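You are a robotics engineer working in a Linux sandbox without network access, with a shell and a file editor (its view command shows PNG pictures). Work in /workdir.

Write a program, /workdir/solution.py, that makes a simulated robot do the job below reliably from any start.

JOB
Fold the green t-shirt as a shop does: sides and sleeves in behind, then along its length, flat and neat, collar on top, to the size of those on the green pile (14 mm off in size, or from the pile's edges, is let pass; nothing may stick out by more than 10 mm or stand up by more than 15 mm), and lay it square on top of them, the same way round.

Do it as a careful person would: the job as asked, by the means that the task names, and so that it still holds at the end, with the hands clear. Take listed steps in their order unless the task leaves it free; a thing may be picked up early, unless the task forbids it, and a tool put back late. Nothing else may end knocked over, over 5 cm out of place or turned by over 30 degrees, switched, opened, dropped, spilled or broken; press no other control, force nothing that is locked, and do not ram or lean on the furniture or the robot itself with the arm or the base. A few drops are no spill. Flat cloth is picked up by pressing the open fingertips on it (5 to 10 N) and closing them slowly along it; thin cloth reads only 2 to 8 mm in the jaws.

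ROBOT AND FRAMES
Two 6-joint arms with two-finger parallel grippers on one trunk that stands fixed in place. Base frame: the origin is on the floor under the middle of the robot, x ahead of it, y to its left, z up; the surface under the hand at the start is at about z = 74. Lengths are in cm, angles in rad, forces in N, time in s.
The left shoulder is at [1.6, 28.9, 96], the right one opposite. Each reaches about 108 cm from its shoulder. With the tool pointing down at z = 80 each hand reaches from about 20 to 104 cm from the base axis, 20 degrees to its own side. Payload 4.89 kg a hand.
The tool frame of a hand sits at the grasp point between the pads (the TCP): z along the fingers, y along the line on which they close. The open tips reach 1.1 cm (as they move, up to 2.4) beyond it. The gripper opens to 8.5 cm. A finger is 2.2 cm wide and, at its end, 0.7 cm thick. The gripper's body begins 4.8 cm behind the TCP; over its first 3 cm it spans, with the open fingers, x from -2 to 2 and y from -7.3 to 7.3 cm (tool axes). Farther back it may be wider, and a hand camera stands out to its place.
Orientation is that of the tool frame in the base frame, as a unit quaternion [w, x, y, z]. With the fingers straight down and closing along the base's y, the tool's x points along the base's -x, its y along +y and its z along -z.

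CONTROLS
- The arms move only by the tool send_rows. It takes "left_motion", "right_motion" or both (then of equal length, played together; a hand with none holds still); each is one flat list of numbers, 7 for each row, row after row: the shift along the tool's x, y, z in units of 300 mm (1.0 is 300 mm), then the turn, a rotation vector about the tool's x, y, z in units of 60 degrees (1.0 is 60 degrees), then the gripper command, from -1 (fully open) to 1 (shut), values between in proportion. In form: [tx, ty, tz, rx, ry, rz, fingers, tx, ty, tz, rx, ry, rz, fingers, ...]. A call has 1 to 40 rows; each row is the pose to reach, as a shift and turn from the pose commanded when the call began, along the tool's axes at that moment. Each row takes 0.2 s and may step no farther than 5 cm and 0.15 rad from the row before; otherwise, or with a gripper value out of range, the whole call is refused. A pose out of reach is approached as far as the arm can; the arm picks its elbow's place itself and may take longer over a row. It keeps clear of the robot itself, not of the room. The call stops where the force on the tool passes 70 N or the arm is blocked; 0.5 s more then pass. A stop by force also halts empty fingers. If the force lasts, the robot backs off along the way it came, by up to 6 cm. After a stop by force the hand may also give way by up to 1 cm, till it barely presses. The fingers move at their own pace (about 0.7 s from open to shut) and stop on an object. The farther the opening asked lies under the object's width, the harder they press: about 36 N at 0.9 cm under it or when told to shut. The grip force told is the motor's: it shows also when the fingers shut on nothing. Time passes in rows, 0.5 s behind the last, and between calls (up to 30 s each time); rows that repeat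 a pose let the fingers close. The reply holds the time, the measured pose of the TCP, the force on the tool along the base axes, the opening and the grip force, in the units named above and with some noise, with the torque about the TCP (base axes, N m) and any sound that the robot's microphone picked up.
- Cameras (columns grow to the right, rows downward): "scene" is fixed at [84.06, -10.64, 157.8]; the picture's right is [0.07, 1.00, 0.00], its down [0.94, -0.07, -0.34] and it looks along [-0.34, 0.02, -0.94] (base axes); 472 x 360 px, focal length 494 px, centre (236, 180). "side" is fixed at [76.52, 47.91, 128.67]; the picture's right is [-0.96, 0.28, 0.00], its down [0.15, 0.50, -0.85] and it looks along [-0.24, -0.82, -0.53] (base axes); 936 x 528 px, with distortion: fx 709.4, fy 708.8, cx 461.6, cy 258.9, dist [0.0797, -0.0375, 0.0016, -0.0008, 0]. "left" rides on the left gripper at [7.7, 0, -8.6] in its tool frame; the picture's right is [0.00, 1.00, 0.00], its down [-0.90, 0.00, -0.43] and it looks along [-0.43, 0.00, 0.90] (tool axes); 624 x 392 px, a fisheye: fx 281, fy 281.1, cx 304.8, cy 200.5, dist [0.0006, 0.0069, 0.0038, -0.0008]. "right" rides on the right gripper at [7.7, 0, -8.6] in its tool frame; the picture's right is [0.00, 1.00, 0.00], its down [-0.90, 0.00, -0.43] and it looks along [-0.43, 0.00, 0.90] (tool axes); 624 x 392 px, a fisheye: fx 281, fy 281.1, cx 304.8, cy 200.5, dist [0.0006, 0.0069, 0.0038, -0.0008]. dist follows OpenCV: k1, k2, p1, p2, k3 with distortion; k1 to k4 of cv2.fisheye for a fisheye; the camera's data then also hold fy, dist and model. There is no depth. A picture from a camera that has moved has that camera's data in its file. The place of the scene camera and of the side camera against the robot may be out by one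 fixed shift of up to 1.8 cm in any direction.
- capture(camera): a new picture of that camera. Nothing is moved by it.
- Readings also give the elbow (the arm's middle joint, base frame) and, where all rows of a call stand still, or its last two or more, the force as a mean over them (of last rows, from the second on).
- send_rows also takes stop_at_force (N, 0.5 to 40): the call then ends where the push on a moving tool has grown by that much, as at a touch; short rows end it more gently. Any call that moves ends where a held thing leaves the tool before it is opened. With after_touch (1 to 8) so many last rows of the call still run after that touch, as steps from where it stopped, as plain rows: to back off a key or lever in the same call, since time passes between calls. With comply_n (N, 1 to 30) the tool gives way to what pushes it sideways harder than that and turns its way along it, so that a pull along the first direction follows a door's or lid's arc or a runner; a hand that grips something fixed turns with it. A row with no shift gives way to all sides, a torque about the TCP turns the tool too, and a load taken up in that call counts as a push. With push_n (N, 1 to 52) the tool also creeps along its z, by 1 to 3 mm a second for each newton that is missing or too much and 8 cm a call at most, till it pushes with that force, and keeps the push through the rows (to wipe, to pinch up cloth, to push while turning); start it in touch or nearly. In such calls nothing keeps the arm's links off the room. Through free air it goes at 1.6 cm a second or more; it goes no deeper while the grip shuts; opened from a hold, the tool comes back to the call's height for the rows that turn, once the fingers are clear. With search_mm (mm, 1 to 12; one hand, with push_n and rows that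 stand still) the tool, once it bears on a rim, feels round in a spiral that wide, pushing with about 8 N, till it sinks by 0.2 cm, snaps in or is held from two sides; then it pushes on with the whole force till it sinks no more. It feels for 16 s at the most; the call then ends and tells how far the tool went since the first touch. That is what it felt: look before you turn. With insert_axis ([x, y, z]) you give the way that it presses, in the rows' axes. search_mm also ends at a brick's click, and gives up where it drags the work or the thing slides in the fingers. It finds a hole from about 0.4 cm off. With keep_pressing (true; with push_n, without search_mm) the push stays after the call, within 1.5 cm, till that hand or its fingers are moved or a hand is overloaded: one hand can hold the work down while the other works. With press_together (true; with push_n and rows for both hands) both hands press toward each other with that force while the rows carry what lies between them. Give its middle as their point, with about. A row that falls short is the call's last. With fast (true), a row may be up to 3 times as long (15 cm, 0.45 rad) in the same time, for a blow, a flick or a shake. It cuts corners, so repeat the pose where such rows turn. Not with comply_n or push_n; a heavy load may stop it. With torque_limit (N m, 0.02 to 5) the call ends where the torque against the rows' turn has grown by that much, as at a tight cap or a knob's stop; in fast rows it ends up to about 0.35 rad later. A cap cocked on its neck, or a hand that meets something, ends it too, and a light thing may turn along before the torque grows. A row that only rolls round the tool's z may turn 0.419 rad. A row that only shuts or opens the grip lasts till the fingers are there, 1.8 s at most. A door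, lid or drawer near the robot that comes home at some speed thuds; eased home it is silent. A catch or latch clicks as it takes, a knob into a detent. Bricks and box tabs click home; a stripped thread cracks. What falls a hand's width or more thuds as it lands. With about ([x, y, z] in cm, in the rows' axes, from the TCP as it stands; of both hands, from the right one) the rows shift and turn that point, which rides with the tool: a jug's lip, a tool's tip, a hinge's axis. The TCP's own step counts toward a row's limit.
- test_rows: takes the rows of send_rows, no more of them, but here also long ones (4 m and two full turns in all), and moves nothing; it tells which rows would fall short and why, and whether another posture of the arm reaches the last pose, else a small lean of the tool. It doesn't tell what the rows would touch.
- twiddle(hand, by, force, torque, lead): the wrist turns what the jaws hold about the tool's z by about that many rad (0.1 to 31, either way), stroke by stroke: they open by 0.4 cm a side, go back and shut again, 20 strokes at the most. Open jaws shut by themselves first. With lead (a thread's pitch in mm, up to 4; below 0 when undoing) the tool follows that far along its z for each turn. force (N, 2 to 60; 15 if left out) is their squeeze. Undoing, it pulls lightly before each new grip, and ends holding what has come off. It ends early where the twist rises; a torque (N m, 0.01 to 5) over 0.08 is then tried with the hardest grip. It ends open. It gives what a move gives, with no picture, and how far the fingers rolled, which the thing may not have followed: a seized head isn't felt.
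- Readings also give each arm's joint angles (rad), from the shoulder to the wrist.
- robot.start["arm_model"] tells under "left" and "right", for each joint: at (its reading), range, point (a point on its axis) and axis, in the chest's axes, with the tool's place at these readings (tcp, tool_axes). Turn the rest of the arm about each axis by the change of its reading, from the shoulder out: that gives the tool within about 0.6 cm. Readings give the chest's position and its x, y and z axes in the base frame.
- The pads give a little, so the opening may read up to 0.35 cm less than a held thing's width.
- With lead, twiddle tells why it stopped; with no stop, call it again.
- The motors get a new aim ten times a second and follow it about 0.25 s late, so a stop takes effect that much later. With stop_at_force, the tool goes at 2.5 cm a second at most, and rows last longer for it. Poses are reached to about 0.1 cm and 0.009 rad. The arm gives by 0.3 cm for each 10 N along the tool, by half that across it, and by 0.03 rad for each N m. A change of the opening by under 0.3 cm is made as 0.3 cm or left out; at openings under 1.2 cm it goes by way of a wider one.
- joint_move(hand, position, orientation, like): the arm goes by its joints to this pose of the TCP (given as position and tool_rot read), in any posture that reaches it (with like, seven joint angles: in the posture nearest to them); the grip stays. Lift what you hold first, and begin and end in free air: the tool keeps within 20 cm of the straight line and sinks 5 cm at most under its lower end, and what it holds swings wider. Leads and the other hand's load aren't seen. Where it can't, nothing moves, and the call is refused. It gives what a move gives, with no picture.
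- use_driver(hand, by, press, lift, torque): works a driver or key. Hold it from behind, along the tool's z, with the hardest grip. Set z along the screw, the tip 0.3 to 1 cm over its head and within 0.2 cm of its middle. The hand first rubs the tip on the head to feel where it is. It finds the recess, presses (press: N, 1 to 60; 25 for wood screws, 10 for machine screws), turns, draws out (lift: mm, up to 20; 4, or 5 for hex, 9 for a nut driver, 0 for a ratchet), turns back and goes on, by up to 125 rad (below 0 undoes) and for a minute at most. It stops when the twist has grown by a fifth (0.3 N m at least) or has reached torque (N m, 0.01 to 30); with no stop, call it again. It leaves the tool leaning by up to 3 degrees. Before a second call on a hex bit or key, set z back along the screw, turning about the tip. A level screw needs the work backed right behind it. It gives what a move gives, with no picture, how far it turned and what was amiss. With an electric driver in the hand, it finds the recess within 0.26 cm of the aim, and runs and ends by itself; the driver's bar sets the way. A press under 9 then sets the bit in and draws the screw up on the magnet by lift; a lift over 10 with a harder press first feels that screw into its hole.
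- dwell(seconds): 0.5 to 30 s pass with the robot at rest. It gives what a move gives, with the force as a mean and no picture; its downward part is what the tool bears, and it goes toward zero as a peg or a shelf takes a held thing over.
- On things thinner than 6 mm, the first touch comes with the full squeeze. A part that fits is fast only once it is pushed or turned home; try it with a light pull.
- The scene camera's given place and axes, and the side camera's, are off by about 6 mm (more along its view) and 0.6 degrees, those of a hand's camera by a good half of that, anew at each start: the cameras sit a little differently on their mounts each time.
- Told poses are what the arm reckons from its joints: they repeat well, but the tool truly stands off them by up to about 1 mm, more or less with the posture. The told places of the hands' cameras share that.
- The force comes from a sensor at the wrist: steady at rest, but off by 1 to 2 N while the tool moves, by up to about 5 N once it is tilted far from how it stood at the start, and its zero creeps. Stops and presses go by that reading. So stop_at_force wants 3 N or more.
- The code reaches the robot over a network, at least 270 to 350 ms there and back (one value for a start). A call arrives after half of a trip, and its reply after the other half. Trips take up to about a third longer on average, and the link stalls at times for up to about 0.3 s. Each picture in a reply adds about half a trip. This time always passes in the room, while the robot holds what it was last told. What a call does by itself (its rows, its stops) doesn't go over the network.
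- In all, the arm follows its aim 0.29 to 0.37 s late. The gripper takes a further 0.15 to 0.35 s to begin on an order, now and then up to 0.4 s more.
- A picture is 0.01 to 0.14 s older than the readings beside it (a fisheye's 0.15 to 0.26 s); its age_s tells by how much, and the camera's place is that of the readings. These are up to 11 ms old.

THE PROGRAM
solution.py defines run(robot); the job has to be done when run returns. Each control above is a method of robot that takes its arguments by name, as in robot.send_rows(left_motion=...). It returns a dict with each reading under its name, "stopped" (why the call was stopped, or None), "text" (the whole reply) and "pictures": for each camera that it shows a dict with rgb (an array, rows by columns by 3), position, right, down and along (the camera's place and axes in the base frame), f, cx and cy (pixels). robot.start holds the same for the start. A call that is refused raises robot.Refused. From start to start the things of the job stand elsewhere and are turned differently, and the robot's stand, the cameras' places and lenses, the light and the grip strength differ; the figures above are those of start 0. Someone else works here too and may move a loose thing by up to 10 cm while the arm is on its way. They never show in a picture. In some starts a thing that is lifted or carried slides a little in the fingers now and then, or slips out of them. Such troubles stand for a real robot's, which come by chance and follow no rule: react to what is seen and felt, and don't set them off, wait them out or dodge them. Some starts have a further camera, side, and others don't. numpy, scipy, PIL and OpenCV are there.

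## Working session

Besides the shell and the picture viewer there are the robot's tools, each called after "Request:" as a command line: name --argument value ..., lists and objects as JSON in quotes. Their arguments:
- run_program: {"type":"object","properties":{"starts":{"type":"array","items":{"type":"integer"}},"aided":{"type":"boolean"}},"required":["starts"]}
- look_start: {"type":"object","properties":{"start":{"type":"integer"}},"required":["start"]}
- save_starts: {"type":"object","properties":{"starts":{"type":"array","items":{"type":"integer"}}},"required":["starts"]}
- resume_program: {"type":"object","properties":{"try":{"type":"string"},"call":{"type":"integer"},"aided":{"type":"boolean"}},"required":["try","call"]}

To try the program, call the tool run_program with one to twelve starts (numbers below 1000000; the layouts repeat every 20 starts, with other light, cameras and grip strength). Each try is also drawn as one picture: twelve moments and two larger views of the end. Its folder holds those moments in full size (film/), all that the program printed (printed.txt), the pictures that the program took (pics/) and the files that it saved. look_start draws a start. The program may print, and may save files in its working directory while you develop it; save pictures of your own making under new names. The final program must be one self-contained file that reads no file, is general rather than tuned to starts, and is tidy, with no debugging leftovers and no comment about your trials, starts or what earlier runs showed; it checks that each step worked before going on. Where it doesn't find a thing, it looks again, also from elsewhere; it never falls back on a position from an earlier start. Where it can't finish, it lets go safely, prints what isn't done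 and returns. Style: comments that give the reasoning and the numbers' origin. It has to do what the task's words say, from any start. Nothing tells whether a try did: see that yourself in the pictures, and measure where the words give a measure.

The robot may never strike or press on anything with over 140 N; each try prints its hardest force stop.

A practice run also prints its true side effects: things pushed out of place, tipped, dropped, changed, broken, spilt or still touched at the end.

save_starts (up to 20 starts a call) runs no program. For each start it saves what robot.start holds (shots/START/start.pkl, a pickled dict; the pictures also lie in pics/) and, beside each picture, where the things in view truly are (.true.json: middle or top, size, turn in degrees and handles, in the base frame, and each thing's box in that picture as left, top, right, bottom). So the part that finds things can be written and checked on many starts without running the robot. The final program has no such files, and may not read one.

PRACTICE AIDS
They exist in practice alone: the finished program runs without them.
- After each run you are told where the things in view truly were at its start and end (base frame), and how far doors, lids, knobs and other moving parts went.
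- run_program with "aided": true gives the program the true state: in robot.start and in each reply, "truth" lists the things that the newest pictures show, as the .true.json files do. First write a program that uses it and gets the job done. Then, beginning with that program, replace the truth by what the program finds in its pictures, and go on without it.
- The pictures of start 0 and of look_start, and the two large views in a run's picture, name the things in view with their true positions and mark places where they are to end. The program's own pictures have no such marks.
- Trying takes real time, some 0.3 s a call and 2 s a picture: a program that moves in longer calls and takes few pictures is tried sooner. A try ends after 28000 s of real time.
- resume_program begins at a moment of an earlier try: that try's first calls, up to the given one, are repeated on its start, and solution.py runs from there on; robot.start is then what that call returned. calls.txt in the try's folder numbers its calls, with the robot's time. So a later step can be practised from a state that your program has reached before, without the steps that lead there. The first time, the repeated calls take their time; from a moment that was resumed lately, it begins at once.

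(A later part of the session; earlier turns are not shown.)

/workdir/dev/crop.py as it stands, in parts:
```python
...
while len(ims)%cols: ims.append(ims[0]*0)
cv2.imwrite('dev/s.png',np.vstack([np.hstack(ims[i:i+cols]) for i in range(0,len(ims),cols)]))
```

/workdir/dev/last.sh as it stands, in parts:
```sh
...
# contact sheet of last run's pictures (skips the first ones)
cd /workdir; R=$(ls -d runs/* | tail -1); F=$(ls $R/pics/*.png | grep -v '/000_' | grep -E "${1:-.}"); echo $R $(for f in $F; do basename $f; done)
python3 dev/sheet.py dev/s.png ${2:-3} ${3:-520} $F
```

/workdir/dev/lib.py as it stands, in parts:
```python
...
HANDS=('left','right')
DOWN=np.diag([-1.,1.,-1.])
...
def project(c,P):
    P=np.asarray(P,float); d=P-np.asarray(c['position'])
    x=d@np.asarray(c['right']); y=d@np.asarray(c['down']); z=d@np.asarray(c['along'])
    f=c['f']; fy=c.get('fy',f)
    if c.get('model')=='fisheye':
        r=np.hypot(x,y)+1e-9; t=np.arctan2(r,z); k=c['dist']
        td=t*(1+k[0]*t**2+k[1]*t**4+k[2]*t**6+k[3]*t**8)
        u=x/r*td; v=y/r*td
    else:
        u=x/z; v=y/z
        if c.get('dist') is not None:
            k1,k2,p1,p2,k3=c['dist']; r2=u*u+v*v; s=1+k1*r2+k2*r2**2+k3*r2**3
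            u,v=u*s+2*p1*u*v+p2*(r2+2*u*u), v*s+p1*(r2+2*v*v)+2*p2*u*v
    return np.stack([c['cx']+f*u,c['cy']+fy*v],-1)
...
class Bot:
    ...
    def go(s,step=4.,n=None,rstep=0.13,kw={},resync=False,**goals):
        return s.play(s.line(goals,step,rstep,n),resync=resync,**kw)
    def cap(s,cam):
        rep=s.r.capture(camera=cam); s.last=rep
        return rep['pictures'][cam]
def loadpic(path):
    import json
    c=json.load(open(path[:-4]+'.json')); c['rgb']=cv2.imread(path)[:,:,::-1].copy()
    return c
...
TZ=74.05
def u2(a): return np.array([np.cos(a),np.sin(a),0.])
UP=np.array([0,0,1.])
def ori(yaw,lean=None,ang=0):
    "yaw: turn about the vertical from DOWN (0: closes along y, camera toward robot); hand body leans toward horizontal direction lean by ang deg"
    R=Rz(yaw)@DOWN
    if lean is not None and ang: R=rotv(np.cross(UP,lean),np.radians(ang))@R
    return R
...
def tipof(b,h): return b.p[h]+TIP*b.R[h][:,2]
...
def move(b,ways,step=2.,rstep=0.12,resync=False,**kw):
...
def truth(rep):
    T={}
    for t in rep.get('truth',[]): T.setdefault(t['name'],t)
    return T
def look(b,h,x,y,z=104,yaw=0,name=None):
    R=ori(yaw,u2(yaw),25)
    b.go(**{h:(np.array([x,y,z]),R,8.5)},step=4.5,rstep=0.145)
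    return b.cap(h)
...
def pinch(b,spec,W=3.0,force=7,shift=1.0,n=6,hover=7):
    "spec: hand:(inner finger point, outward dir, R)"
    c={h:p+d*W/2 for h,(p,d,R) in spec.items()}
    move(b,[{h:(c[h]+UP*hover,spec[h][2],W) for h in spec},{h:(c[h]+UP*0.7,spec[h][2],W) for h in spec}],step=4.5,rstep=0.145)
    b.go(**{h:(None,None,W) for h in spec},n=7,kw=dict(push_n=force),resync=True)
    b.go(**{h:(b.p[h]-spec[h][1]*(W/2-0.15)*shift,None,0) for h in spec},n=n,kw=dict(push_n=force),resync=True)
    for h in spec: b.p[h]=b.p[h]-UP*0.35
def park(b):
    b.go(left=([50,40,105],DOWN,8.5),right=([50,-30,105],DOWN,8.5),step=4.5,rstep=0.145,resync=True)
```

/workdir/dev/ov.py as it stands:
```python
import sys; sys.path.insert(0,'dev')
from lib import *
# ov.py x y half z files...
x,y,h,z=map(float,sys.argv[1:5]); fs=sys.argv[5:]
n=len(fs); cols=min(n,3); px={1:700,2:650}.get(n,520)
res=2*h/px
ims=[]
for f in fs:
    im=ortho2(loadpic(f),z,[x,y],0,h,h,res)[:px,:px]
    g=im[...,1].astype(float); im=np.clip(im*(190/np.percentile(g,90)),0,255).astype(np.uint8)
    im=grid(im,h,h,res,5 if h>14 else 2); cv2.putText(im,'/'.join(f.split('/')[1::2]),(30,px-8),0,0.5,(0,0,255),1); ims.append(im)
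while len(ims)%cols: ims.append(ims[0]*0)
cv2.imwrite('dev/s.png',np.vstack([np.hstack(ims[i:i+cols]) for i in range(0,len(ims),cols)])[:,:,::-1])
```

Request:
resume_program --try "runs/007_start10" --call 70

```text
start 10: the program ran to its end; ended at 181 s after 23 calls; force stops 0; side effects: none; picture: runs/009_start10/film.png
truly, at the start (base frame, cm): green t-shirt middle [58.3, -1.8, 74.2], its own corners (two of the hem, then the upper outer ends) [[39.4, 10.8, 74.2], [40.7, -16.1, 74.4], [68.0, -22.3, 74.3], [66.0, 19.5, 74.3]], the middle of its top edge [74.3, -1.0, 74.2], 100% lying open; duster middle [61.2, 38.0, 75.8], its own corners [[58.7, 49.2, 74.5], [60.5, 39.5, 74.1], [70.2, 29.5, 74.8], [55.1, 40.9, 74.3]], 25% lying open; folded green t-shirt middle [67.9, -34.1, 77.0], turned -85.0 degrees; folded green t-shirt middle [67.7, -33.6, 75.0], turned -88.0 degrees
truly, at the end (base frame, cm): green t-shirt middle [61.5, -30.4, 77.7], its own corners (two of the hem, then the upper outer ends) [[67.6, -37.3, 81.1], [64.6, -38.9, 80.5], [58.5, -26.1, 76.3], [58.1, -26.8, 78.4]], the middle of its top edge [53.2, -21.4, 74.2], 39% lying open; folded green t-shirt middle [67.9, -34.1, 77.0], turned -85.0 degrees; folded green t-shirt middle [67.7, -33.6, 75.0], turned -88.0 degrees; duster middle [61.2, 38.0, 75.8], its own corners [[58.7, 49.2, 74.5], [60.5, 39.5, 74.1], [70.2, 29.5, 74.8], [55.1, 40.9, 74.3]], 25% lying open
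[138.2|2.1] r p[41.94, -1.99, 95.0] cmd[42. -2. 95.] F[0.2, -0.2, -0.1] w3.48 gf0.0 l p[44.0, 26.02, 88.01] cmd[44. 26. 88.] F[-0.2, 1.6, 0.9] w8.49 gf0.1 
[140.2|1.5] r p[39.08, 3.94, 77.91] cmd[39.15  3.9  77.93] F[-0.1, 0.5, 0.1] w3.48 gf0.0 
[142.5|5.2] r p[39.15, 3.97, 76.68] cmd[39.15  3.9  77.93] F[-0.9, -0.5, 6.6] w3.51 gf0.6 
[150.0|22.8] r p[39.14, 3.93, 76.77] cmd[39.18  3.97 76.68] F[0.8, 0.1, 6.1] w0.39 gf4.9 
[155.1|12.0] r p[53.17, 4.08, 99.52] cmd[53.14  3.94 99.42] F[-0.8, -0.4, -0.3] w0.36 gf3.3 
[160.4|11.9] r p[60.1, -34.64, 98.59] cmd[ 59.93 -34.8   98.38] F[0.2, 0.1, -0.3] w0.36 gf3.9 
[163.9|8.0] l p[63.97, -14.09, 84.09] cmd[ 64. -14.  84.] F[-0.6, 2.0, 0.5] w8.49 gf0.0 
[167.0|8.6] r p[68.86, -33.84, 89.4] cmd[ 68.71 -34.03  89.24] F[-0.7, 0.1, 0.0] w0.36 gf3.5 
[169.4|7.3] r p[74.41, -33.36, 81.15] cmd[ 74.24 -33.55  80.95] F[-0.5, 0.2, 0.6] w0.36 gf4.2 
[173.3|9.2] r p[74.04, -33.38, 92.55] cmd[ 73.88 -33.58  92.38] F[0.1, 0.2, -0.3] w1.95 gf0.0 
[177.5|1.8] l p[50.01, 40.02, 104.95] cmd[ 50.  40. 105.] F[0.4, 0.2, -0.4] w8.49 gf0.1 r p[50.15, -29.86, 105.2] cmd[ 50. -30. 105.] F[0.0, -0.2, 0.0] w8.52 gf0.1 
[179.9|0.8] r p[67.91, -33.93, 95.94] cmd[ 68. -34.  96.] F[-0.4, 1.0, 0.4] w8.52 gf0.0
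```

```bash
cd /workdir; cat > dev/obs.py <<'E'
import sys,glob,json; sys.path.insert(0,'dev')
from lib import *
# obs.py cols size half  run  num:x,y,z ...   upright virtual view around a 3D point
cols=int(sys.argv[1]); S=int(sys.argv[2]); half=float(sys.argv[3]); run=sys.argv[4]
R=sorted(glob.glob('runs/*'))[-1] if run=='last' else glob.glob(f'runs/{run}*')[0]
fs=[f for f in sorted(glob.glob(R+'/pics/*.png')) if '/000_' not in f]
print([f.split('/')[-1] for f in fs])
ims=[]
for a in sys.argv[5:]:
    ks,r=a.split(':'); P=np.array(list(map(float,r.split(','))))
    for k in ks.split(','):
        f=fs[int(k)]; c=loadpic(f); d=P-np.array(c['position']); d/=np.linalg.norm(d)
        up=UP if abs(d[2])<0.93 else u2(0)
        r_=np.cross(d,up); r_/=np.linalg.norm(r_); dn=np.cross(d,r_)
        g=np.linspace(-half,half,S); V,U=np.meshgrid(g,g,indexing='ij')
        uv=project(c,P+U[...,None]*r_+V[...,None]*dn).astype(np.float32)
        im=cv2.remap(c['rgb'],uv[...,0],uv[...,1],cv2.INTER_CUBIC)
        im=(255*(im/255)**0.6).astype(np.uint8); cv2.putText(im,f.split('/')[-1],(4,14),0,0.45,(255,255,0)); ims.append(im)
while len(ims)%cols: ims.append(ims[0]*0)
cv2.imwrite('dev/s.png',np.vstack([np.hstack(ims[i:i+cols]) for i in range(0,len(ims),cols)])[:,:,::-1])
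E
python3 dev/obs.py 4 380 13 last 1,2:42,4,76 3,4:53,4,89 5,6:60,-34,88 7,8,9,10,11:68,-34,80
```

```text
['093_right.png', '100_left.png', '101_right.png', '103_side.png', '104_left.png', '107_side.png', '109_left.png', '111_left.png', '114_left.png', '116_left.png', '118_side.png', '121_right.png']
```

View /workdir/dev/s.png

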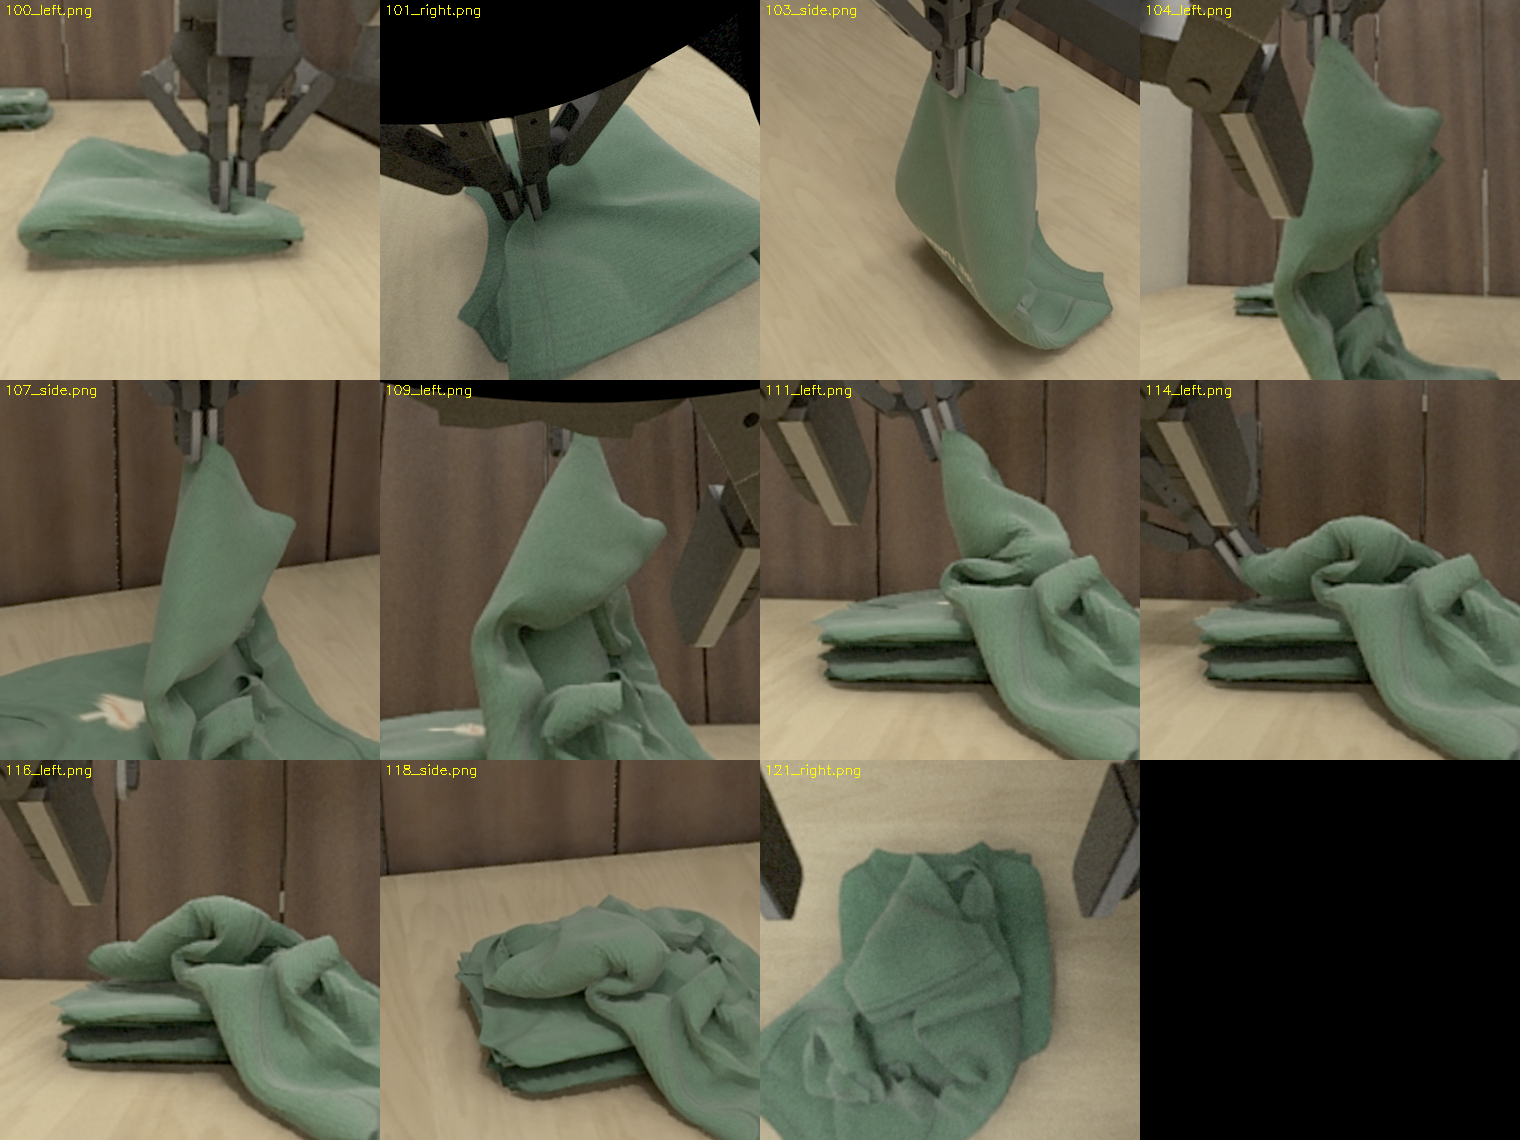

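```bash
cd /workdir
cat > solution.py <<'E'
import sys,os
sys.path.insert(0,'/workdir/dev')
from lib import *
SG={'left':1,'right':-1}
def run(robot):
    b=Bot(robot)
    ex=u2(0); E=np.array([54.2,4.0,TZ]); L=50; W=4.5
    R=ori(np.pi/2,ex,L)
    yy=-ex*np.cos(np.radians(L))+UP*np.sin(np.radians(L))
    tipat=lambda low,W: low+yy*(W/2+0.7)
    b.go(right=(np.array([55,-10,100.]),ori(np.pi/2),W),left=(np.array([50,26,88.]),ori(-np.pi/2,u2(np.pi/2),55),8.5),step=4.5,rstep=0.145)
    low=E+ex*1.5-UP*0.25
    move(b,[{'right':(tipat(E+ex*2+UP*6,W),R,W)},{'right':(tipat(low+UP*0.6,W),R,W)},{'step':0.3,'right':(tipat(low,W),R,W)}],step=4.5,rstep=0.145)
    low=low-ex*3.5
    move(b,[{'right':(tipat(low,W),R,W)}],step=0.5)
    b.cap('left')
    move(b,[{'right':(tipat(low+UP*0.25,0.3),R,0),'n':8}])
    b.cap('left')
    p=tipof(b,'right')
    move(b,[{'right':(p+[-2,0,6],ori(np.pi/2,ex,25),0)},{'right':(p+[-6,0,14],ori(np.pi/2,-ex,20),0)},{'right':(p+[-8,0,21],ori(np.pi/2,-ex,70),0)}])
    b.cap('side');b.cap('left')
    C=np.array([67.9,-34.1,78.]); a=np.radians(5); d=u2(a)
    R0=ori(np.pi/2+a,-d,70); R1=ori(np.pi/2+a,-d,50)
    move(b,[{'right':(C+d*14+UP*18,R0,0)},{'right':(C+d*14+UP*14,R0,0)}],step=3)
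    b.cap('side')
    b.go(left=(np.array([68,-14,84.]),ori(-np.pi/2,u2(np.pi/2),55),8.5),step=4.5)
    b.cap('left')
    move(b,[{'right':(C+d*8+UP*7,ori(np.pi/2+a,-d,60),0)}])
    b.cap('left')
    move(b,[{'right':(C+d*0+UP*4,R1,0)}])
    b.cap('left')
    move(b,[{'right':(C-d*7+UP*1.0,R1,0)}])
    b.cap('left')
    move(b,[{'right':(C-d*7+UP*1.5,R1,2.5)},{'n':2,'right':(C-d*7+UP*1.5,R1,2.5)},{'right':(C-d*12+UP*2.5,R1,2.5)},{'right':(C-d*14+UP*12,R1,2.5)}])
    b.cap('left')
    park(b);b.cap('side')
    look(b,'right',68,-34,96)
E
```

```text
(no output)
```

Request:
resume_program --try "runs/007_start10" --call 70

```text
start 10: the program ran to its end; ended at 180 s after 25 calls; force stops 0; side effects: none; picture: runs/010_start10/film.png
truly, at the start (base frame, cm): green t-shirt middle [58.3, -1.8, 74.2], its own corners (two of the hem, then the upper outer ends) [[39.4, 10.8, 74.2], [40.7, -16.1, 74.4], [68.0, -22.3, 74.3], [66.0, 19.5, 74.3]], the middle of its top edge [74.3, -1.0, 74.2], 100% lying open; duster middle [61.2, 38.0, 75.8], its own corners [[58.7, 49.2, 74.5], [60.5, 39.5, 74.1], [70.2, 29.5, 74.8], [55.1, 40.9, 74.3]], 25% lying open; folded green t-shirt middle [67.9, -34.1, 77.0], turned -85.0 degrees; folded green t-shirt middle [67.7, -33.6, 75.0], turned -88.0 degrees
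truly, at the end (base frame, cm): green t-shirt middle [66.5, -34.5, 79.6], its own corners (two of the hem, then the upper outer ends) [[74.6, -28.7, 78.9], [75.4, -37.1, 78.2], [66.1, -32.8, 79.8], [64.1, -34.1, 78.5]], the middle of its top edge [75.9, -34.3, 79.8], 28% lying open; folded green t-shirt middle [67.4, -34.1, 77.0], turned -85.0 degrees; folded green t-shirt middle [67.6, -33.6, 75.0], turned -88.0 degrees; duster middle [61.2, 38.0, 75.8], its own corners [[58.7, 49.2, 74.5], [60.5, 39.5, 74.1], [70.2, 29.5, 74.8], [55.1, 40.9, 74.3]], 25% lying open
[138.2|1.9] r p[55.0, -10.05, 99.92] cmd[ 55. -10. 100.] F[-0.1, 0.2, 0.1] w4.56 gf0.0 l p[50.06, 26.0, 87.98] cmd[50. 26. 88.] F[-0.2, 1.8, 0.6] w8.49 gf0.1 
[141.4|1.3] r p[55.59, 3.98, 77.6] cmd[55.63  4.   77.59] F[-1.5, 0.1, 2.1] w4.53 gf0.0 
[143.7|3.5] r p[52.18, 4.01, 77.62] cmd[52.13  4.   77.59] F[2.0, -0.4, 4.0] w4.53 gf0.0 
[146.7|8.4] r p[53.36, 4.01, 76.27] cmd[53.48  4.   76.23] F[-4.0, 1.1, 3.9] w0.63 gf10.8 
[152.1|21.2] r p[41.36, 3.96, 96.53] cmd[41.42  4.   96.52] F[1.6, 0.5, 1.5] w0.48 gf29.0 
[157.9|16.5] r p[79.51, -33.15, 92.69] cmd[ 79.62 -33.07  92.81] F[1.6, 1.1, 1.5] w0.48 gf28.9 
[161.5|10.3] l p[67.99, -14.05, 84.13] cmd[ 68. -14.  84.] F[-0.3, 1.7, 0.4] w8.49 gf0.0 
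[163.9|6.8] r p[73.67, -33.62, 86.08] cmd[ 73.82 -33.58  86.19] F[1.6, 1.1, 0.8] w0.48 gf28.8 
[166.4|8.4] r p[66.04, -34.23, 83.45] cmd[ 66.08 -34.26  83.53] F[1.6, 0.8, 1.5] w0.48 gf28.5 
[168.7|8.5] r p[59.04, -34.86, 80.54] cmd[ 59.11 -34.87  80.53] F[2.8, 0.7, 3.8] w0.48 gf29.2 
[172.3|7.3] r p[52.02, -35.53, 91.43] cmd[ 52.14 -35.48  91.53] F[1.4, 0.8, 1.1] w2.49 gf0.2 
[176.5|1.8] l p[49.98, 39.98, 104.98] cmd[ 50.  40. 105.] F[0.2, 0.2, -0.3] w8.49 gf0.0 r p[49.91, -29.97, 104.93] cmd[ 50. -30. 105.] F[-0.3, 0.2, 0.0] w8.52 gf0.1 
[179.1|1.0] r p[68.07, -34.03, 95.97] cmd[ 68. -34.  96.] F[-0.3, 0.5, -0.7] w8.52 gf0.1
```

```bash
cd /workdir; python3 dev/obs.py 4 380 13 last 1,2:48,4,76 3,4:48,4,87 5,6:80,-33,85 7,8:75,-34,80 9,10,11,12:68,-34,80
```

```text
['093_right.png', '098_left.png', '100_left.png', '103_side.png', '104_left.png', '106_side.png', '109_left.png', '111_left.png', '113_left.png', '115_left.png', '118_left.png', '120_side.png', '122_right.png']
```

View /workdir/dev/s.png

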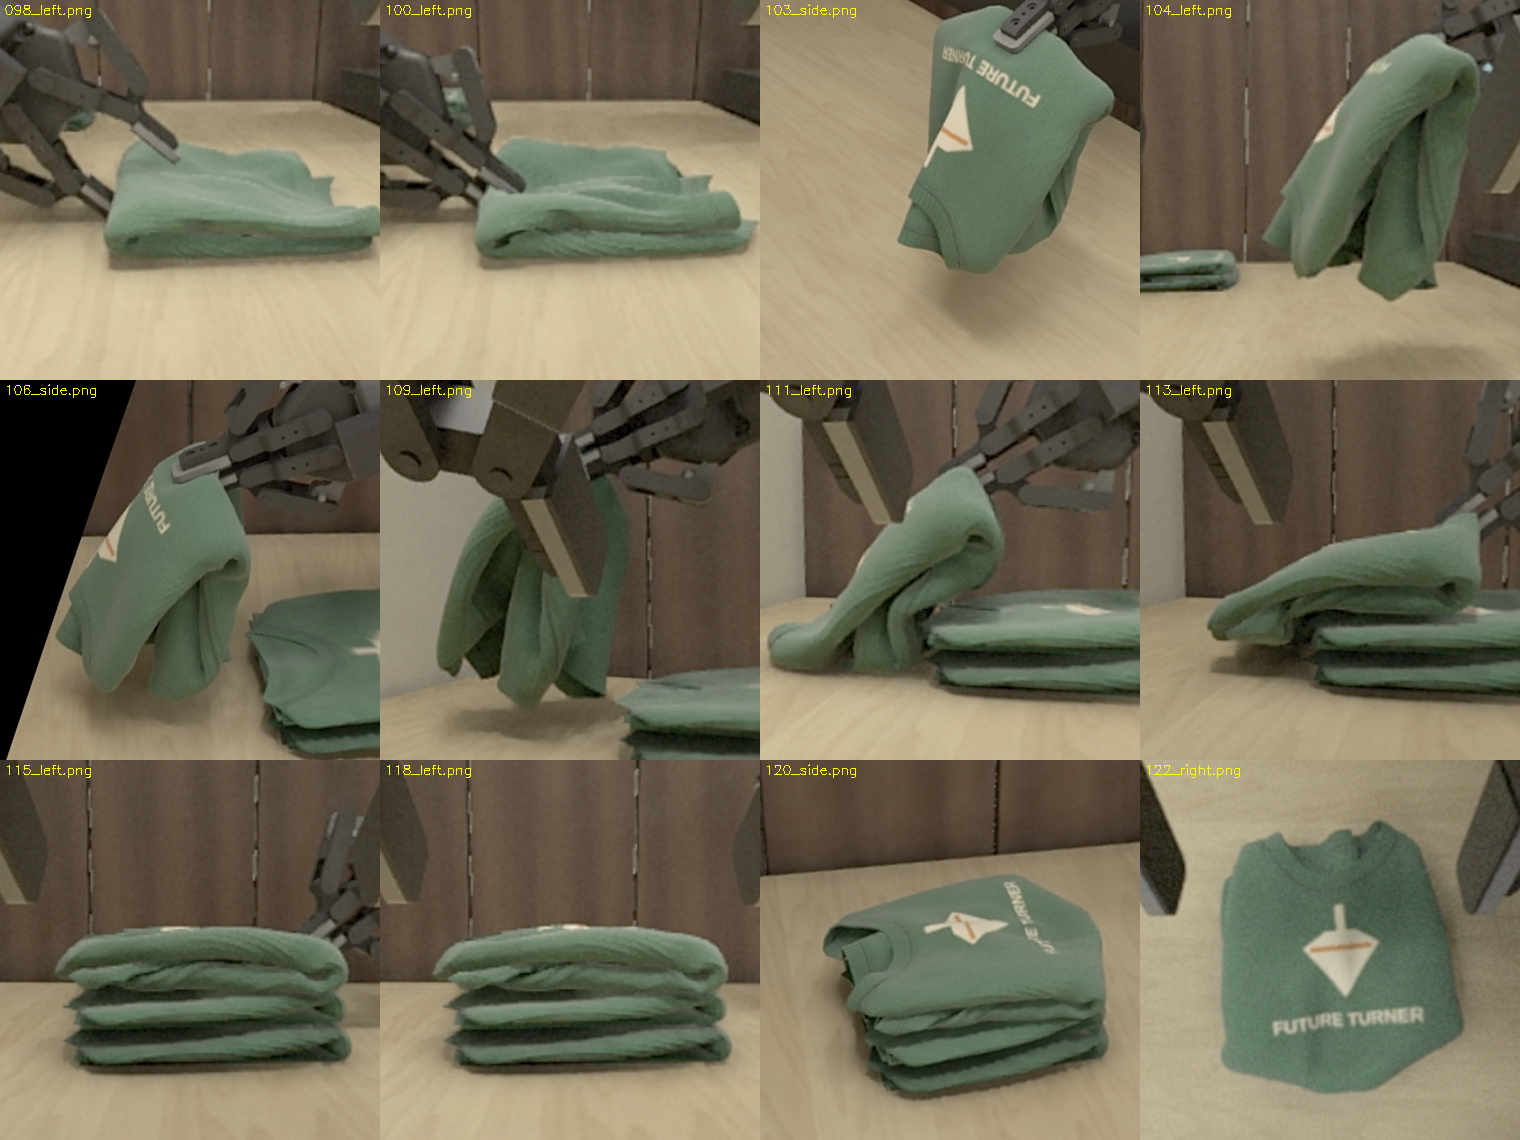

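```bash
cd /workdir
cat > solution.py <<'E'
import sys,os
sys.path.insert(0,'/workdir/dev')
from lib import *
SG={'left':1,'right':-1}
def run(robot):
    b=Bot(robot)
    park(b)
    yc=3.6; ex=u2(0)
    R={h:ori(-SG[h]*np.pi/2) for h in HANDS}
    xm=39.2
    pinch(b,{h:(np.array([xm,yc+SG[h]*6,TZ+0.8]),-ex,R[h]) for h in HANDS},W=2.8,shift=0.02)
    b.cap('left');b.cap('right')
    xm=37.9; E=52.9
    ways=[]
    for a in np.linspace(0,1,9)[1:]:
        d=E-0.6-xm
        ways.append({h:(np.array([E-0.6-d*np.cos(a*np.pi),yc+SG[h]*6,TZ+0.4+1.3*a+0.8*d*np.sin(a*np.pi)]),ori(-SG[h]*np.pi/2,ex,40*max(0,(a-0.3)/0.7)),0) for h in HANDS})
    move(b,ways[:4],step=2); b.cap('side')
    move(b,ways[4:6],step=2); b.cap('side')
    move(b,ways[6:],step=2); b.cap('side')
    w=ways[-1]
    move(b,[{h:(t+UP*0.4,Q,2.0) for h,(t,Q,g) in w.items()},{'n':2,**{h:(t+UP*0.4,Q,2.0) for h,(t,Q,g) in w.items()}},{h:(t+ex*3+UP*3,Q,2.0) for h,(t,Q,g) in w.items()},{h:(t+ex*3+UP*12,R[h],2.0) for h,(t,Q,g) in w.items()}],resync=True)
    b.go(right=(np.array([55,-30,100.]),DOWN,8.5),left=(np.array([60,24,86.]),ori(-np.pi/2,u2(np.pi/2),55),8.5),step=4.5,rstep=0.145)
    b.cap('left')
    park(b);b.cap('side')
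    look(b,'right',62,3,92)
    print(truth(b.last)['green t-shirt'])
E
```

```text
(no output)
```

Request:
resume_program --try "runs/004_start10" --call 55 --aided true

```text
start 10: the program ran to its end; ended at 137 s after 19 calls; force stops 0; side effects: none; picture: runs/011_start10/film.png
truly, at the start (base frame, cm): green t-shirt middle [58.3, -1.8, 74.2], its own corners (two of the hem, then the upper outer ends) [[39.4, 10.8, 74.2], [40.7, -16.1, 74.4], [68.0, -22.3, 74.3], [66.0, 19.5, 74.3]], the middle of its top edge [74.3, -1.0, 74.2], 100% lying open; duster middle [61.2, 38.0, 75.8], its own corners [[58.7, 49.2, 74.5], [60.5, 39.5, 74.1], [70.2, 29.5, 74.8], [55.1, 40.9, 74.3]], 25% lying open; folded green t-shirt middle [67.9, -34.1, 77.0], turned -85.0 degrees; folded green t-shirt middle [67.7, -33.6, 75.0], turned -88.0 degrees
truly, at the end (base frame, cm): green t-shirt middle [58.4, 1.3, 75.5], its own corners (two of the hem, then the upper outer ends) [[68.5, 9.2, 75.1], [69.5, -0.5, 75.8], [58.7, 4.1, 75.3], [56.8, 6.0, 76.9]], the middle of its top edge [59.1, -4.7, 77.2], 34% lying open; duster middle [61.2, 38.0, 75.8], its own corners [[58.7, 49.2, 74.5], [60.5, 39.5, 74.1], [70.2, 29.5, 74.8], [55.1, 40.9, 74.3]], 25% lying open; folded green t-shirt middle [67.9, -34.1, 77.0], turned -85.0 degrees; folded green t-shirt middle [67.7, -33.6, 75.0], turned -88.0 degrees
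[98.2|1.3] l p[49.98, 39.97, 104.95] cmd[ 50.  40. 105.] F[0.4, 0.1, 0.1] w8.49 gf0.1 r p[49.99, -30.01, 104.96] cmd[ 50. -30. 105.] F[-0.7, 0.2, 0.2] w8.52 gf0.0 
[102.6|5.2] l p[37.91, 9.68, 77.82] cmd[37.8   9.6  77.93] F[0.3, 0.1, 0.5] w2.85 gf0.0 r p[37.57, -2.42, 77.82] cmd[37.8  -2.4  77.93] F[0.2, 0.7, 0.3] w2.79 gf0.0 
[105.0|6.9] l p[37.93, 9.64, 76.74] cmd[37.8   9.6  77.93] F[-0.4, 0.1, 5.4] w2.85 gf0.3 r p[37.6, -2.39, 76.78] cmd[37.8  -2.4  77.93] F[-0.4, 0.3, 3.7] w2.85 gf0.1 
[112.5|24.5] l p[38.0, 9.68, 76.78] cmd[37.96  9.64 76.74] F[2.3, 0.9, 7.3] w0.0 gf1.7 r p[37.67, -2.38, 76.77] cmd[37.62 -2.39 76.78] F[-0.9, -0.6, 7.6] w0.27 gf4.9 
[116.8|9.9] l p[52.73, 9.65, 88.97] cmd[52.77  9.6  88.95] F[0.4, 0.7, 0.5] w0.0 gf0.0 r p[52.71, -2.41, 89.06] cmd[52.77 -2.4  88.95] F[-0.9, -0.2, 0.0] w0.24 gf3.3 
[119.4|7.0] l p[63.46, 9.67, 85.65] cmd[63.51  9.6  85.72] F[-0.1, 0.5, 0.9] w0.0 gf0.0 r p[63.42, -2.33, 85.86] cmd[63.51 -2.4  85.72] F[-1.0, -0.6, 0.3] w0.24 gf3.7 
[122.2|7.7] l p[68.17, 9.73, 77.53] cmd[68.23  9.6  77.57] F[-0.3, 0.3, 1.0] w0.0 gf0.0 r p[68.13, -2.36, 77.66] cmd[68.23 -2.4  77.57] F[-1.5, 0.5, 0.3] w0.24 gf3.2 
[125.8|7.1] l p[69.7, 9.72, 90.02] cmd[69.7   9.6  90.13] F[0.5, 0.1, 0.3] w2.01 gf0.0 r p[69.65, -2.33, 90.22] cmd[69.7  -2.4  90.13] F[-0.2, 0.9, -0.2] w2.04 gf0.1 
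[129.1|2.0] r p[55.03, -30.04, 100.06] cmd[ 55. -30. 100.] F[-1.0, 0.1, 0.3] w8.52 gf0.1 l p[60.01, 23.99, 86.1] cmd[60. 24. 86.] F[-0.1, 0.9, 0.6] w8.49 gf0.1 
[133.1|1.7] l p[49.94, 40.0, 105.13] cmd[ 50.  40. 105.] F[0.2, 0.4, 0.4] w8.49 gf0.0 r p[50.08, -30.07, 105.01] cmd[ 50. -30. 105.] F[-0.5, 0.5, 0.6] w8.52 gf0.0 
[136.5|1.5] r p[62.0, 2.96, 91.93] cmd[62.  3. 92.] F[-1.0, 0.2, 0.8] w8.52 gf0.1 
{'name': 'green t-shirt', 'centre': [58.4, 1.3, 75.5], 'corners': [[54.2, -7.2, 75.1], [70.3, -4.5, 74.5], [67.7, 12.8, 74.2], [51.5, 9.3, 76.6]], 'top_z': 79.7, 'own_corners': [[68.5, 9.2, 75.1], [69.5, -0.5, 75.8], [58.7, 4.1, 75.3], [56.8, 6.0, 76.9]], 'lies_open': 0.34, 'neck': [59.1, -4.7, 77.2]}
```

```bash
cd /workdir; python3 dev/obs.py 4 380 13 last 1:39,9,75 2:39,-3,75 3,4:53,4,80 5,6,7,8:61,4,76; tail -1 runs/011*/calls.txt
```

```text
['072_right.png', '079_left.png', '080_right.png', '082_side.png', '085_side.png', '087_side.png', '091_left.png', '094_side.png', '096_right.png']
74 136.8 s capture
```

View /workdir/dev/s.png

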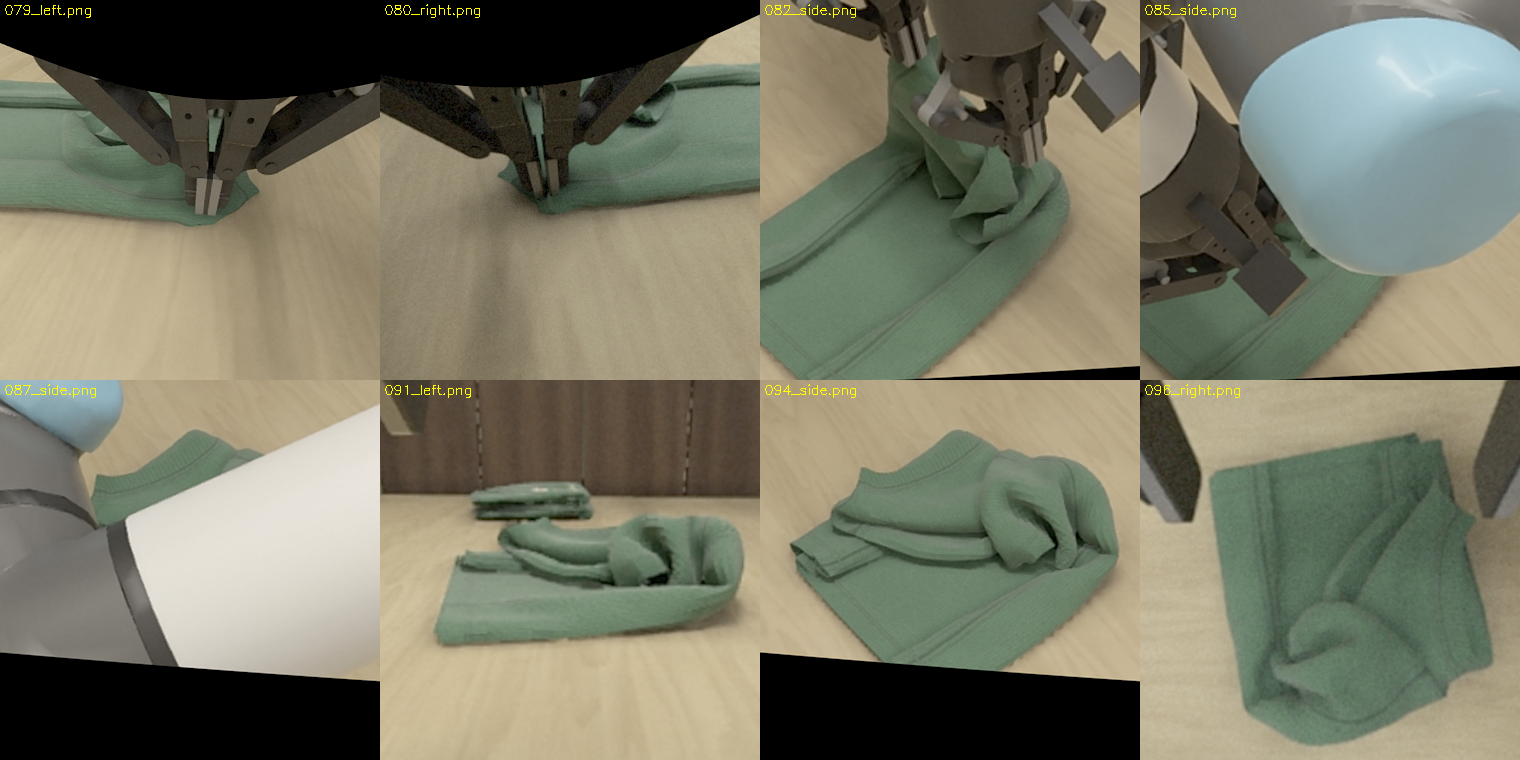

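```bash
cd /workdir
sed -i 's/yc+SG\[h\]\*6,/yc+SG[h]*6.7,/g; s/xm=39.2/xm=39.7/; s/W=2.8,shift=0.02/W=3.8,shift=0.5,force=9/; s/xm=37.9; E=52.9/xm=38.9; E=53.4/' solution.py; grep -n "xm" solution.py | head
```

```text
10:    xm=39.7
11:    pinch(b,{h:(np.array([xm,yc+SG[h]*6.7,TZ+0.8]),-ex,R[h]) for h in HANDS},W=3.8,shift=0.5,force=9)
13:    xm=38.9; E=53.4
16:        d=E-0.6-xm
```

Request:
resume_program --try "runs/004_start10" --call 55 --aided true

```text
start 10: the program ran to its end; ended at 133 s after 19 calls; force stops 0; side effects: none; picture: runs/012_start10/film.png
truly, at the start (base frame, cm): green t-shirt middle [58.3, -1.8, 74.2], its own corners (two of the hem, then the upper outer ends) [[39.4, 10.8, 74.2], [40.7, -16.1, 74.4], [68.0, -22.3, 74.3], [66.0, 19.5, 74.3]], the middle of its top edge [74.3, -1.0, 74.2], 100% lying open; duster middle [61.2, 38.0, 75.8], its own corners [[58.7, 49.2, 74.5], [60.5, 39.5, 74.1], [70.2, 29.5, 74.8], [55.1, 40.9, 74.3]], 25% lying open; folded green t-shirt middle [67.9, -34.1, 77.0], turned -85.0 degrees; folded green t-shirt middle [67.7, -33.6, 75.0], turned -88.0 degrees
truly, at the end (base frame, cm): green t-shirt middle [60.8, 3.0, 75.3], its own corners (two of the hem, then the upper outer ends) [[68.7, 8.2, 75.0], [67.2, -0.7, 75.4], [61.1, 3.8, 75.6], [62.6, 5.3, 74.5]], the middle of its top edge [68.8, 3.0, 74.8], 29% lying open; duster middle [61.2, 38.0, 75.8], its own corners [[58.7, 49.2, 74.5], [60.5, 39.5, 74.1], [70.2, 29.5, 74.8], [55.1, 40.9, 74.3]], 25% lying open; folded green t-shirt middle [67.9, -34.1, 77.0], turned -85.0 degrees; folded green t-shirt middle [67.7, -33.6, 75.0], turned -88.0 degrees
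[99.1|1.7] l p[49.97, 39.98, 104.96] cmd[ 50.  40. 105.] F[0.7, 0.0, 0.4] w8.49 gf0.1 r p[50.08, -29.88, 104.8] cmd[ 50. -30. 105.] F[-0.4, 0.6, 0.6] w8.52 gf0.0 
[102.7|2.8] l p[37.9, 10.25, 77.95] cmd[37.8  10.3  77.93] F[0.1, 0.3, 0.8] w3.84 gf0.0 r p[37.72, -3.07, 78.01] cmd[37.8  -3.1  77.93] F[-1.2, -0.2, -0.1] w3.75 gf0.0 
[105.0|7.4] l p[37.93, 10.29, 76.59] cmd[37.8  10.3  77.93] F[0.6, -1.0, 7.3] w3.87 gf1.1 r p[37.81, -3.06, 76.61] cmd[37.8  -3.1  77.93] F[-0.7, 0.3, 7.5] w3.81 gf0.5 
[107.8|12.8] l p[38.71, 10.28, 76.77] cmd[38.8  10.29 76.59] F[-2.0, -0.7, 11.4] w0.57 gf6.4 r p[38.66, -2.98, 76.76] cmd[38.68 -3.06 76.61] F[-2.1, -0.1, 9.9] w0.39 gf29.1 
[112.0|14.2] l p[53.3, 10.37, 88.53] cmd[53.27 10.3  88.55] F[0.0, -0.2, 0.2] w0.27 gf28.9 r p[53.32, -3.17, 88.5] cmd[53.27 -3.1  88.55] F[-1.5, 0.0, 0.4] w0.36 gf28.7 
[114.7|7.9] l p[63.72, 10.37, 85.4] cmd[63.66 10.3  85.43] F[0.0, 0.1, 0.6] w0.27 gf29.0 r p[63.75, -3.17, 85.26] cmd[63.66 -3.1  85.43] F[-0.4, 0.5, -0.3] w0.36 gf29.1 
[117.4|12.2] l p[68.32, 10.37, 77.51] cmd[68.23 10.3  77.57] F[0.4, -0.1, 1.6] w0.27 gf28.6 r p[68.24, -3.16, 77.35] cmd[68.23 -3.1  77.57] F[-0.4, 1.3, 0.9] w0.36 gf28.5 
[121.0|10.0] l p[69.76, 10.4, 90.04] cmd[69.7  10.3  90.13] F[0.4, 0.4, -0.5] w2.01 gf0.0 r p[69.76, -3.19, 89.86] cmd[69.7  -3.1  90.13] F[0.2, 1.0, 0.6] w1.95 gf0.1 
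[124.1|2.1] r p[54.91, -29.96, 100.11] cmd[ 55. -30. 100.] F[-0.1, 0.1, 0.7] w8.52 gf0.1 l p[60.08, 24.0, 86.08] cmd[60. 24. 86.] F[-0.7, 1.3, 0.8] w8.52 gf0.1 
[128.1|2.8] l p[49.98, 40.05, 105.0] cmd[ 50.  40. 105.] F[0.8, -0.2, -0.3] w8.52 gf0.0 r p[50.0, -29.86, 105.1] cmd[ 50. -30. 105.] F[0.4, 0.2, 0.1] w8.52 gf0.2 
[132.2|2.5] r p[62.12, 2.81, 91.96] cmd[62.  3. 92.] F[0.0, 0.2, 0.8] w8.52 gf0.2 
{'name': 'green t-shirt', 'centre': [60.8, 3.0, 75.3], 'corners': [[53.7, -5.4, 75.3], [67.8, -5.2, 75.0], [68.6, 11.9, 74.2], [54.5, 11.8, 74.9]], 'top_z': 77.7, 'own_corners': [[68.7, 8.2, 75.0], [67.2, -0.7, 75.4], [61.1, 3.8, 75.6], [62.6, 5.3, 74.5]], 'lies_open': 0.29, 'neck': [68.8, 3.0, 74.8]}
```

```bash
cd /workdir; python3 dev/obs.py 4 380 13 last 1:39,9,75 2:39,-3,75 3:53,4,80 6,7,8:61,4,76; tail -1 runs/012*/calls.txt
```

```text
['072_right.png', '078_left.png', '079_right.png', '082_side.png', '085_side.png', '087_side.png', '091_left.png', '094_side.png', '096_right.png']
74 132.6 s capture
```

View /workdir/dev/s.png

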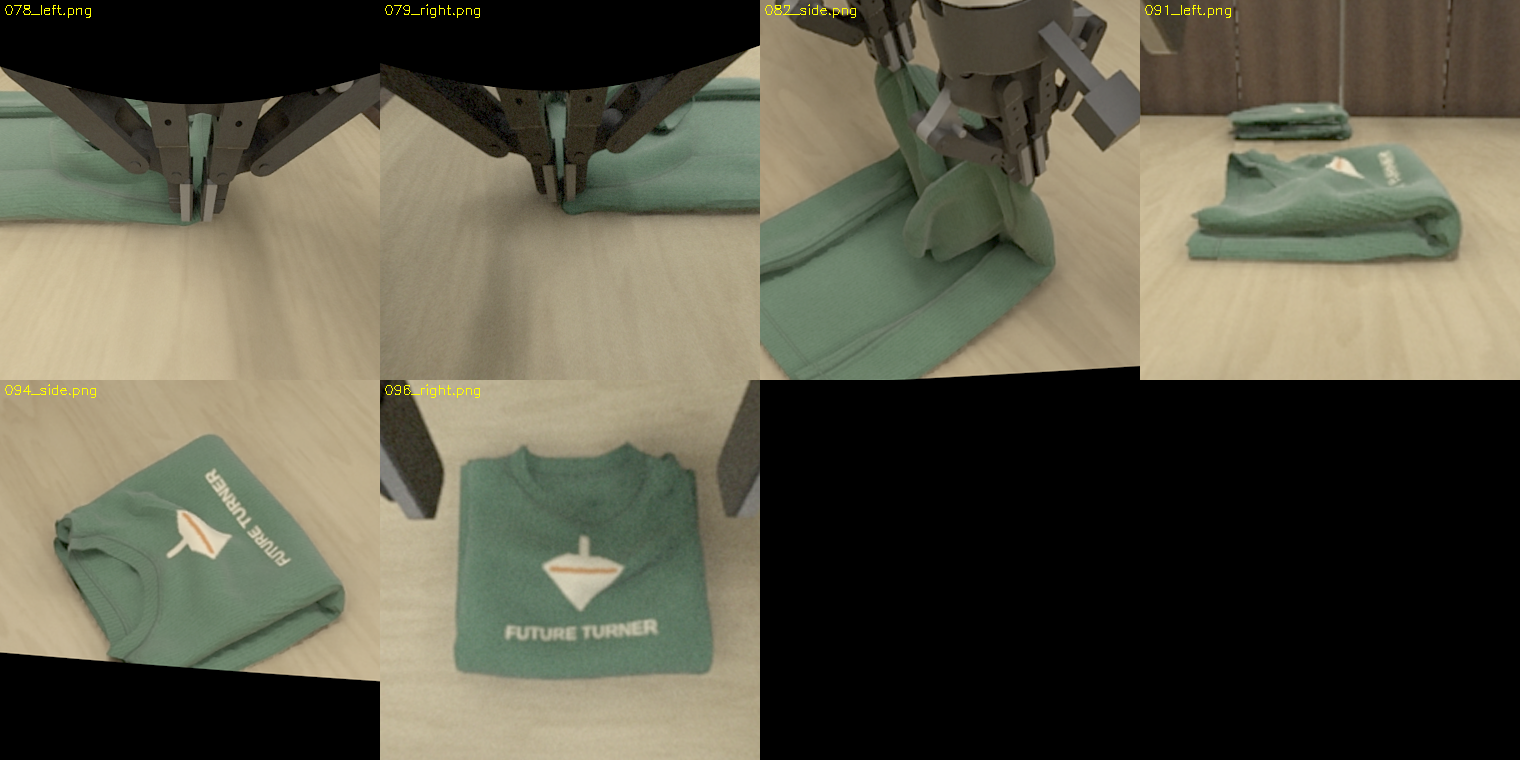

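```bash
cd /workdir
cat > solution.py <<'E'
import sys,os
sys.path.insert(0,'/workdir/dev')
from lib import *
SG={'left':1,'right':-1}
def run(robot):
    b=Bot(robot)
    out=u2(-np.pi/2); E=np.array([61.5,-5.2,TZ]); L=50; W=4.5
    R=ori(0,out,L)
    yy=-out*np.cos(np.radians(L))+UP*np.sin(np.radians(L))
    tipat=lambda low,W: low+yy*(W/2+0.7)
    b.go(right=(np.array([60,-12,95.]),DOWN,W),left=(np.array([42,-2,86.]),ori(0,u2(np.pi),40),8.5),step=4.5,rstep=0.145) if 0 else b.go(right=(np.array([60,-12,95.]),DOWN,W),step=4.5,rstep=0.145)
    low=E+out*1.5-UP*0.25
    move(b,[{'right':(tipat(E+out*2+UP*6,W),R,W)},{'right':(tipat(low+UP*0.6,W),R,W)},{'step':0.3,'right':(tipat(low,W),R,W)}],step=4.5,rstep=0.145)
    low=low-out*3.0
    move(b,[{'right':(tipat(low,W),R,W)}],step=0.5)
    b.cap('right')
    move(b,[{'right':(tipat(low+UP*0.25,0.3),R,0),'n':8}])
    b.cap('right');b.cap('side')
    p=tipof(b,'right')
    C=np.array([67.9,-34.1,78.]); a=np.radians(5); d=u2(a); o=u2(a-np.pi/2)
    move(b,[{'right':(p+out*3+UP*3+d*1.5,ori(0.2,u2(0.2-np.pi/2),50),0)},{'right':(C-o*13+UP*4,ori(0.3,u2(0.3-np.pi/2),55),0)}])
    b.cap('side');b.cap('right')
    R1=ori(a,o,50)
    move(b,[{'right':(C-o*3+UP*3.5+d*0.5,R1,0)}])
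    b.cap('side');b.cap('right')
    move(b,[{'right':(C+o*6.5+UP*1.0,R1,0)}])
    b.cap('side');b.cap('right')
    move(b,[{'right':(C+o*6.5+UP*1.5,R1,2.5)},{'n':2,'right':(C+o*6.5+UP*1.5,R1,2.5)},{'right':(C+o*11+UP*3,R1,2.5)},{'right':(C+o*10+UP*14,ori(a,o,20),2.5)}])
    park(b);b.cap('side')
    look(b,'right',68,-34,96)
    print(truth(b.last)['green t-shirt'])
E
```

```text
(no output)
```

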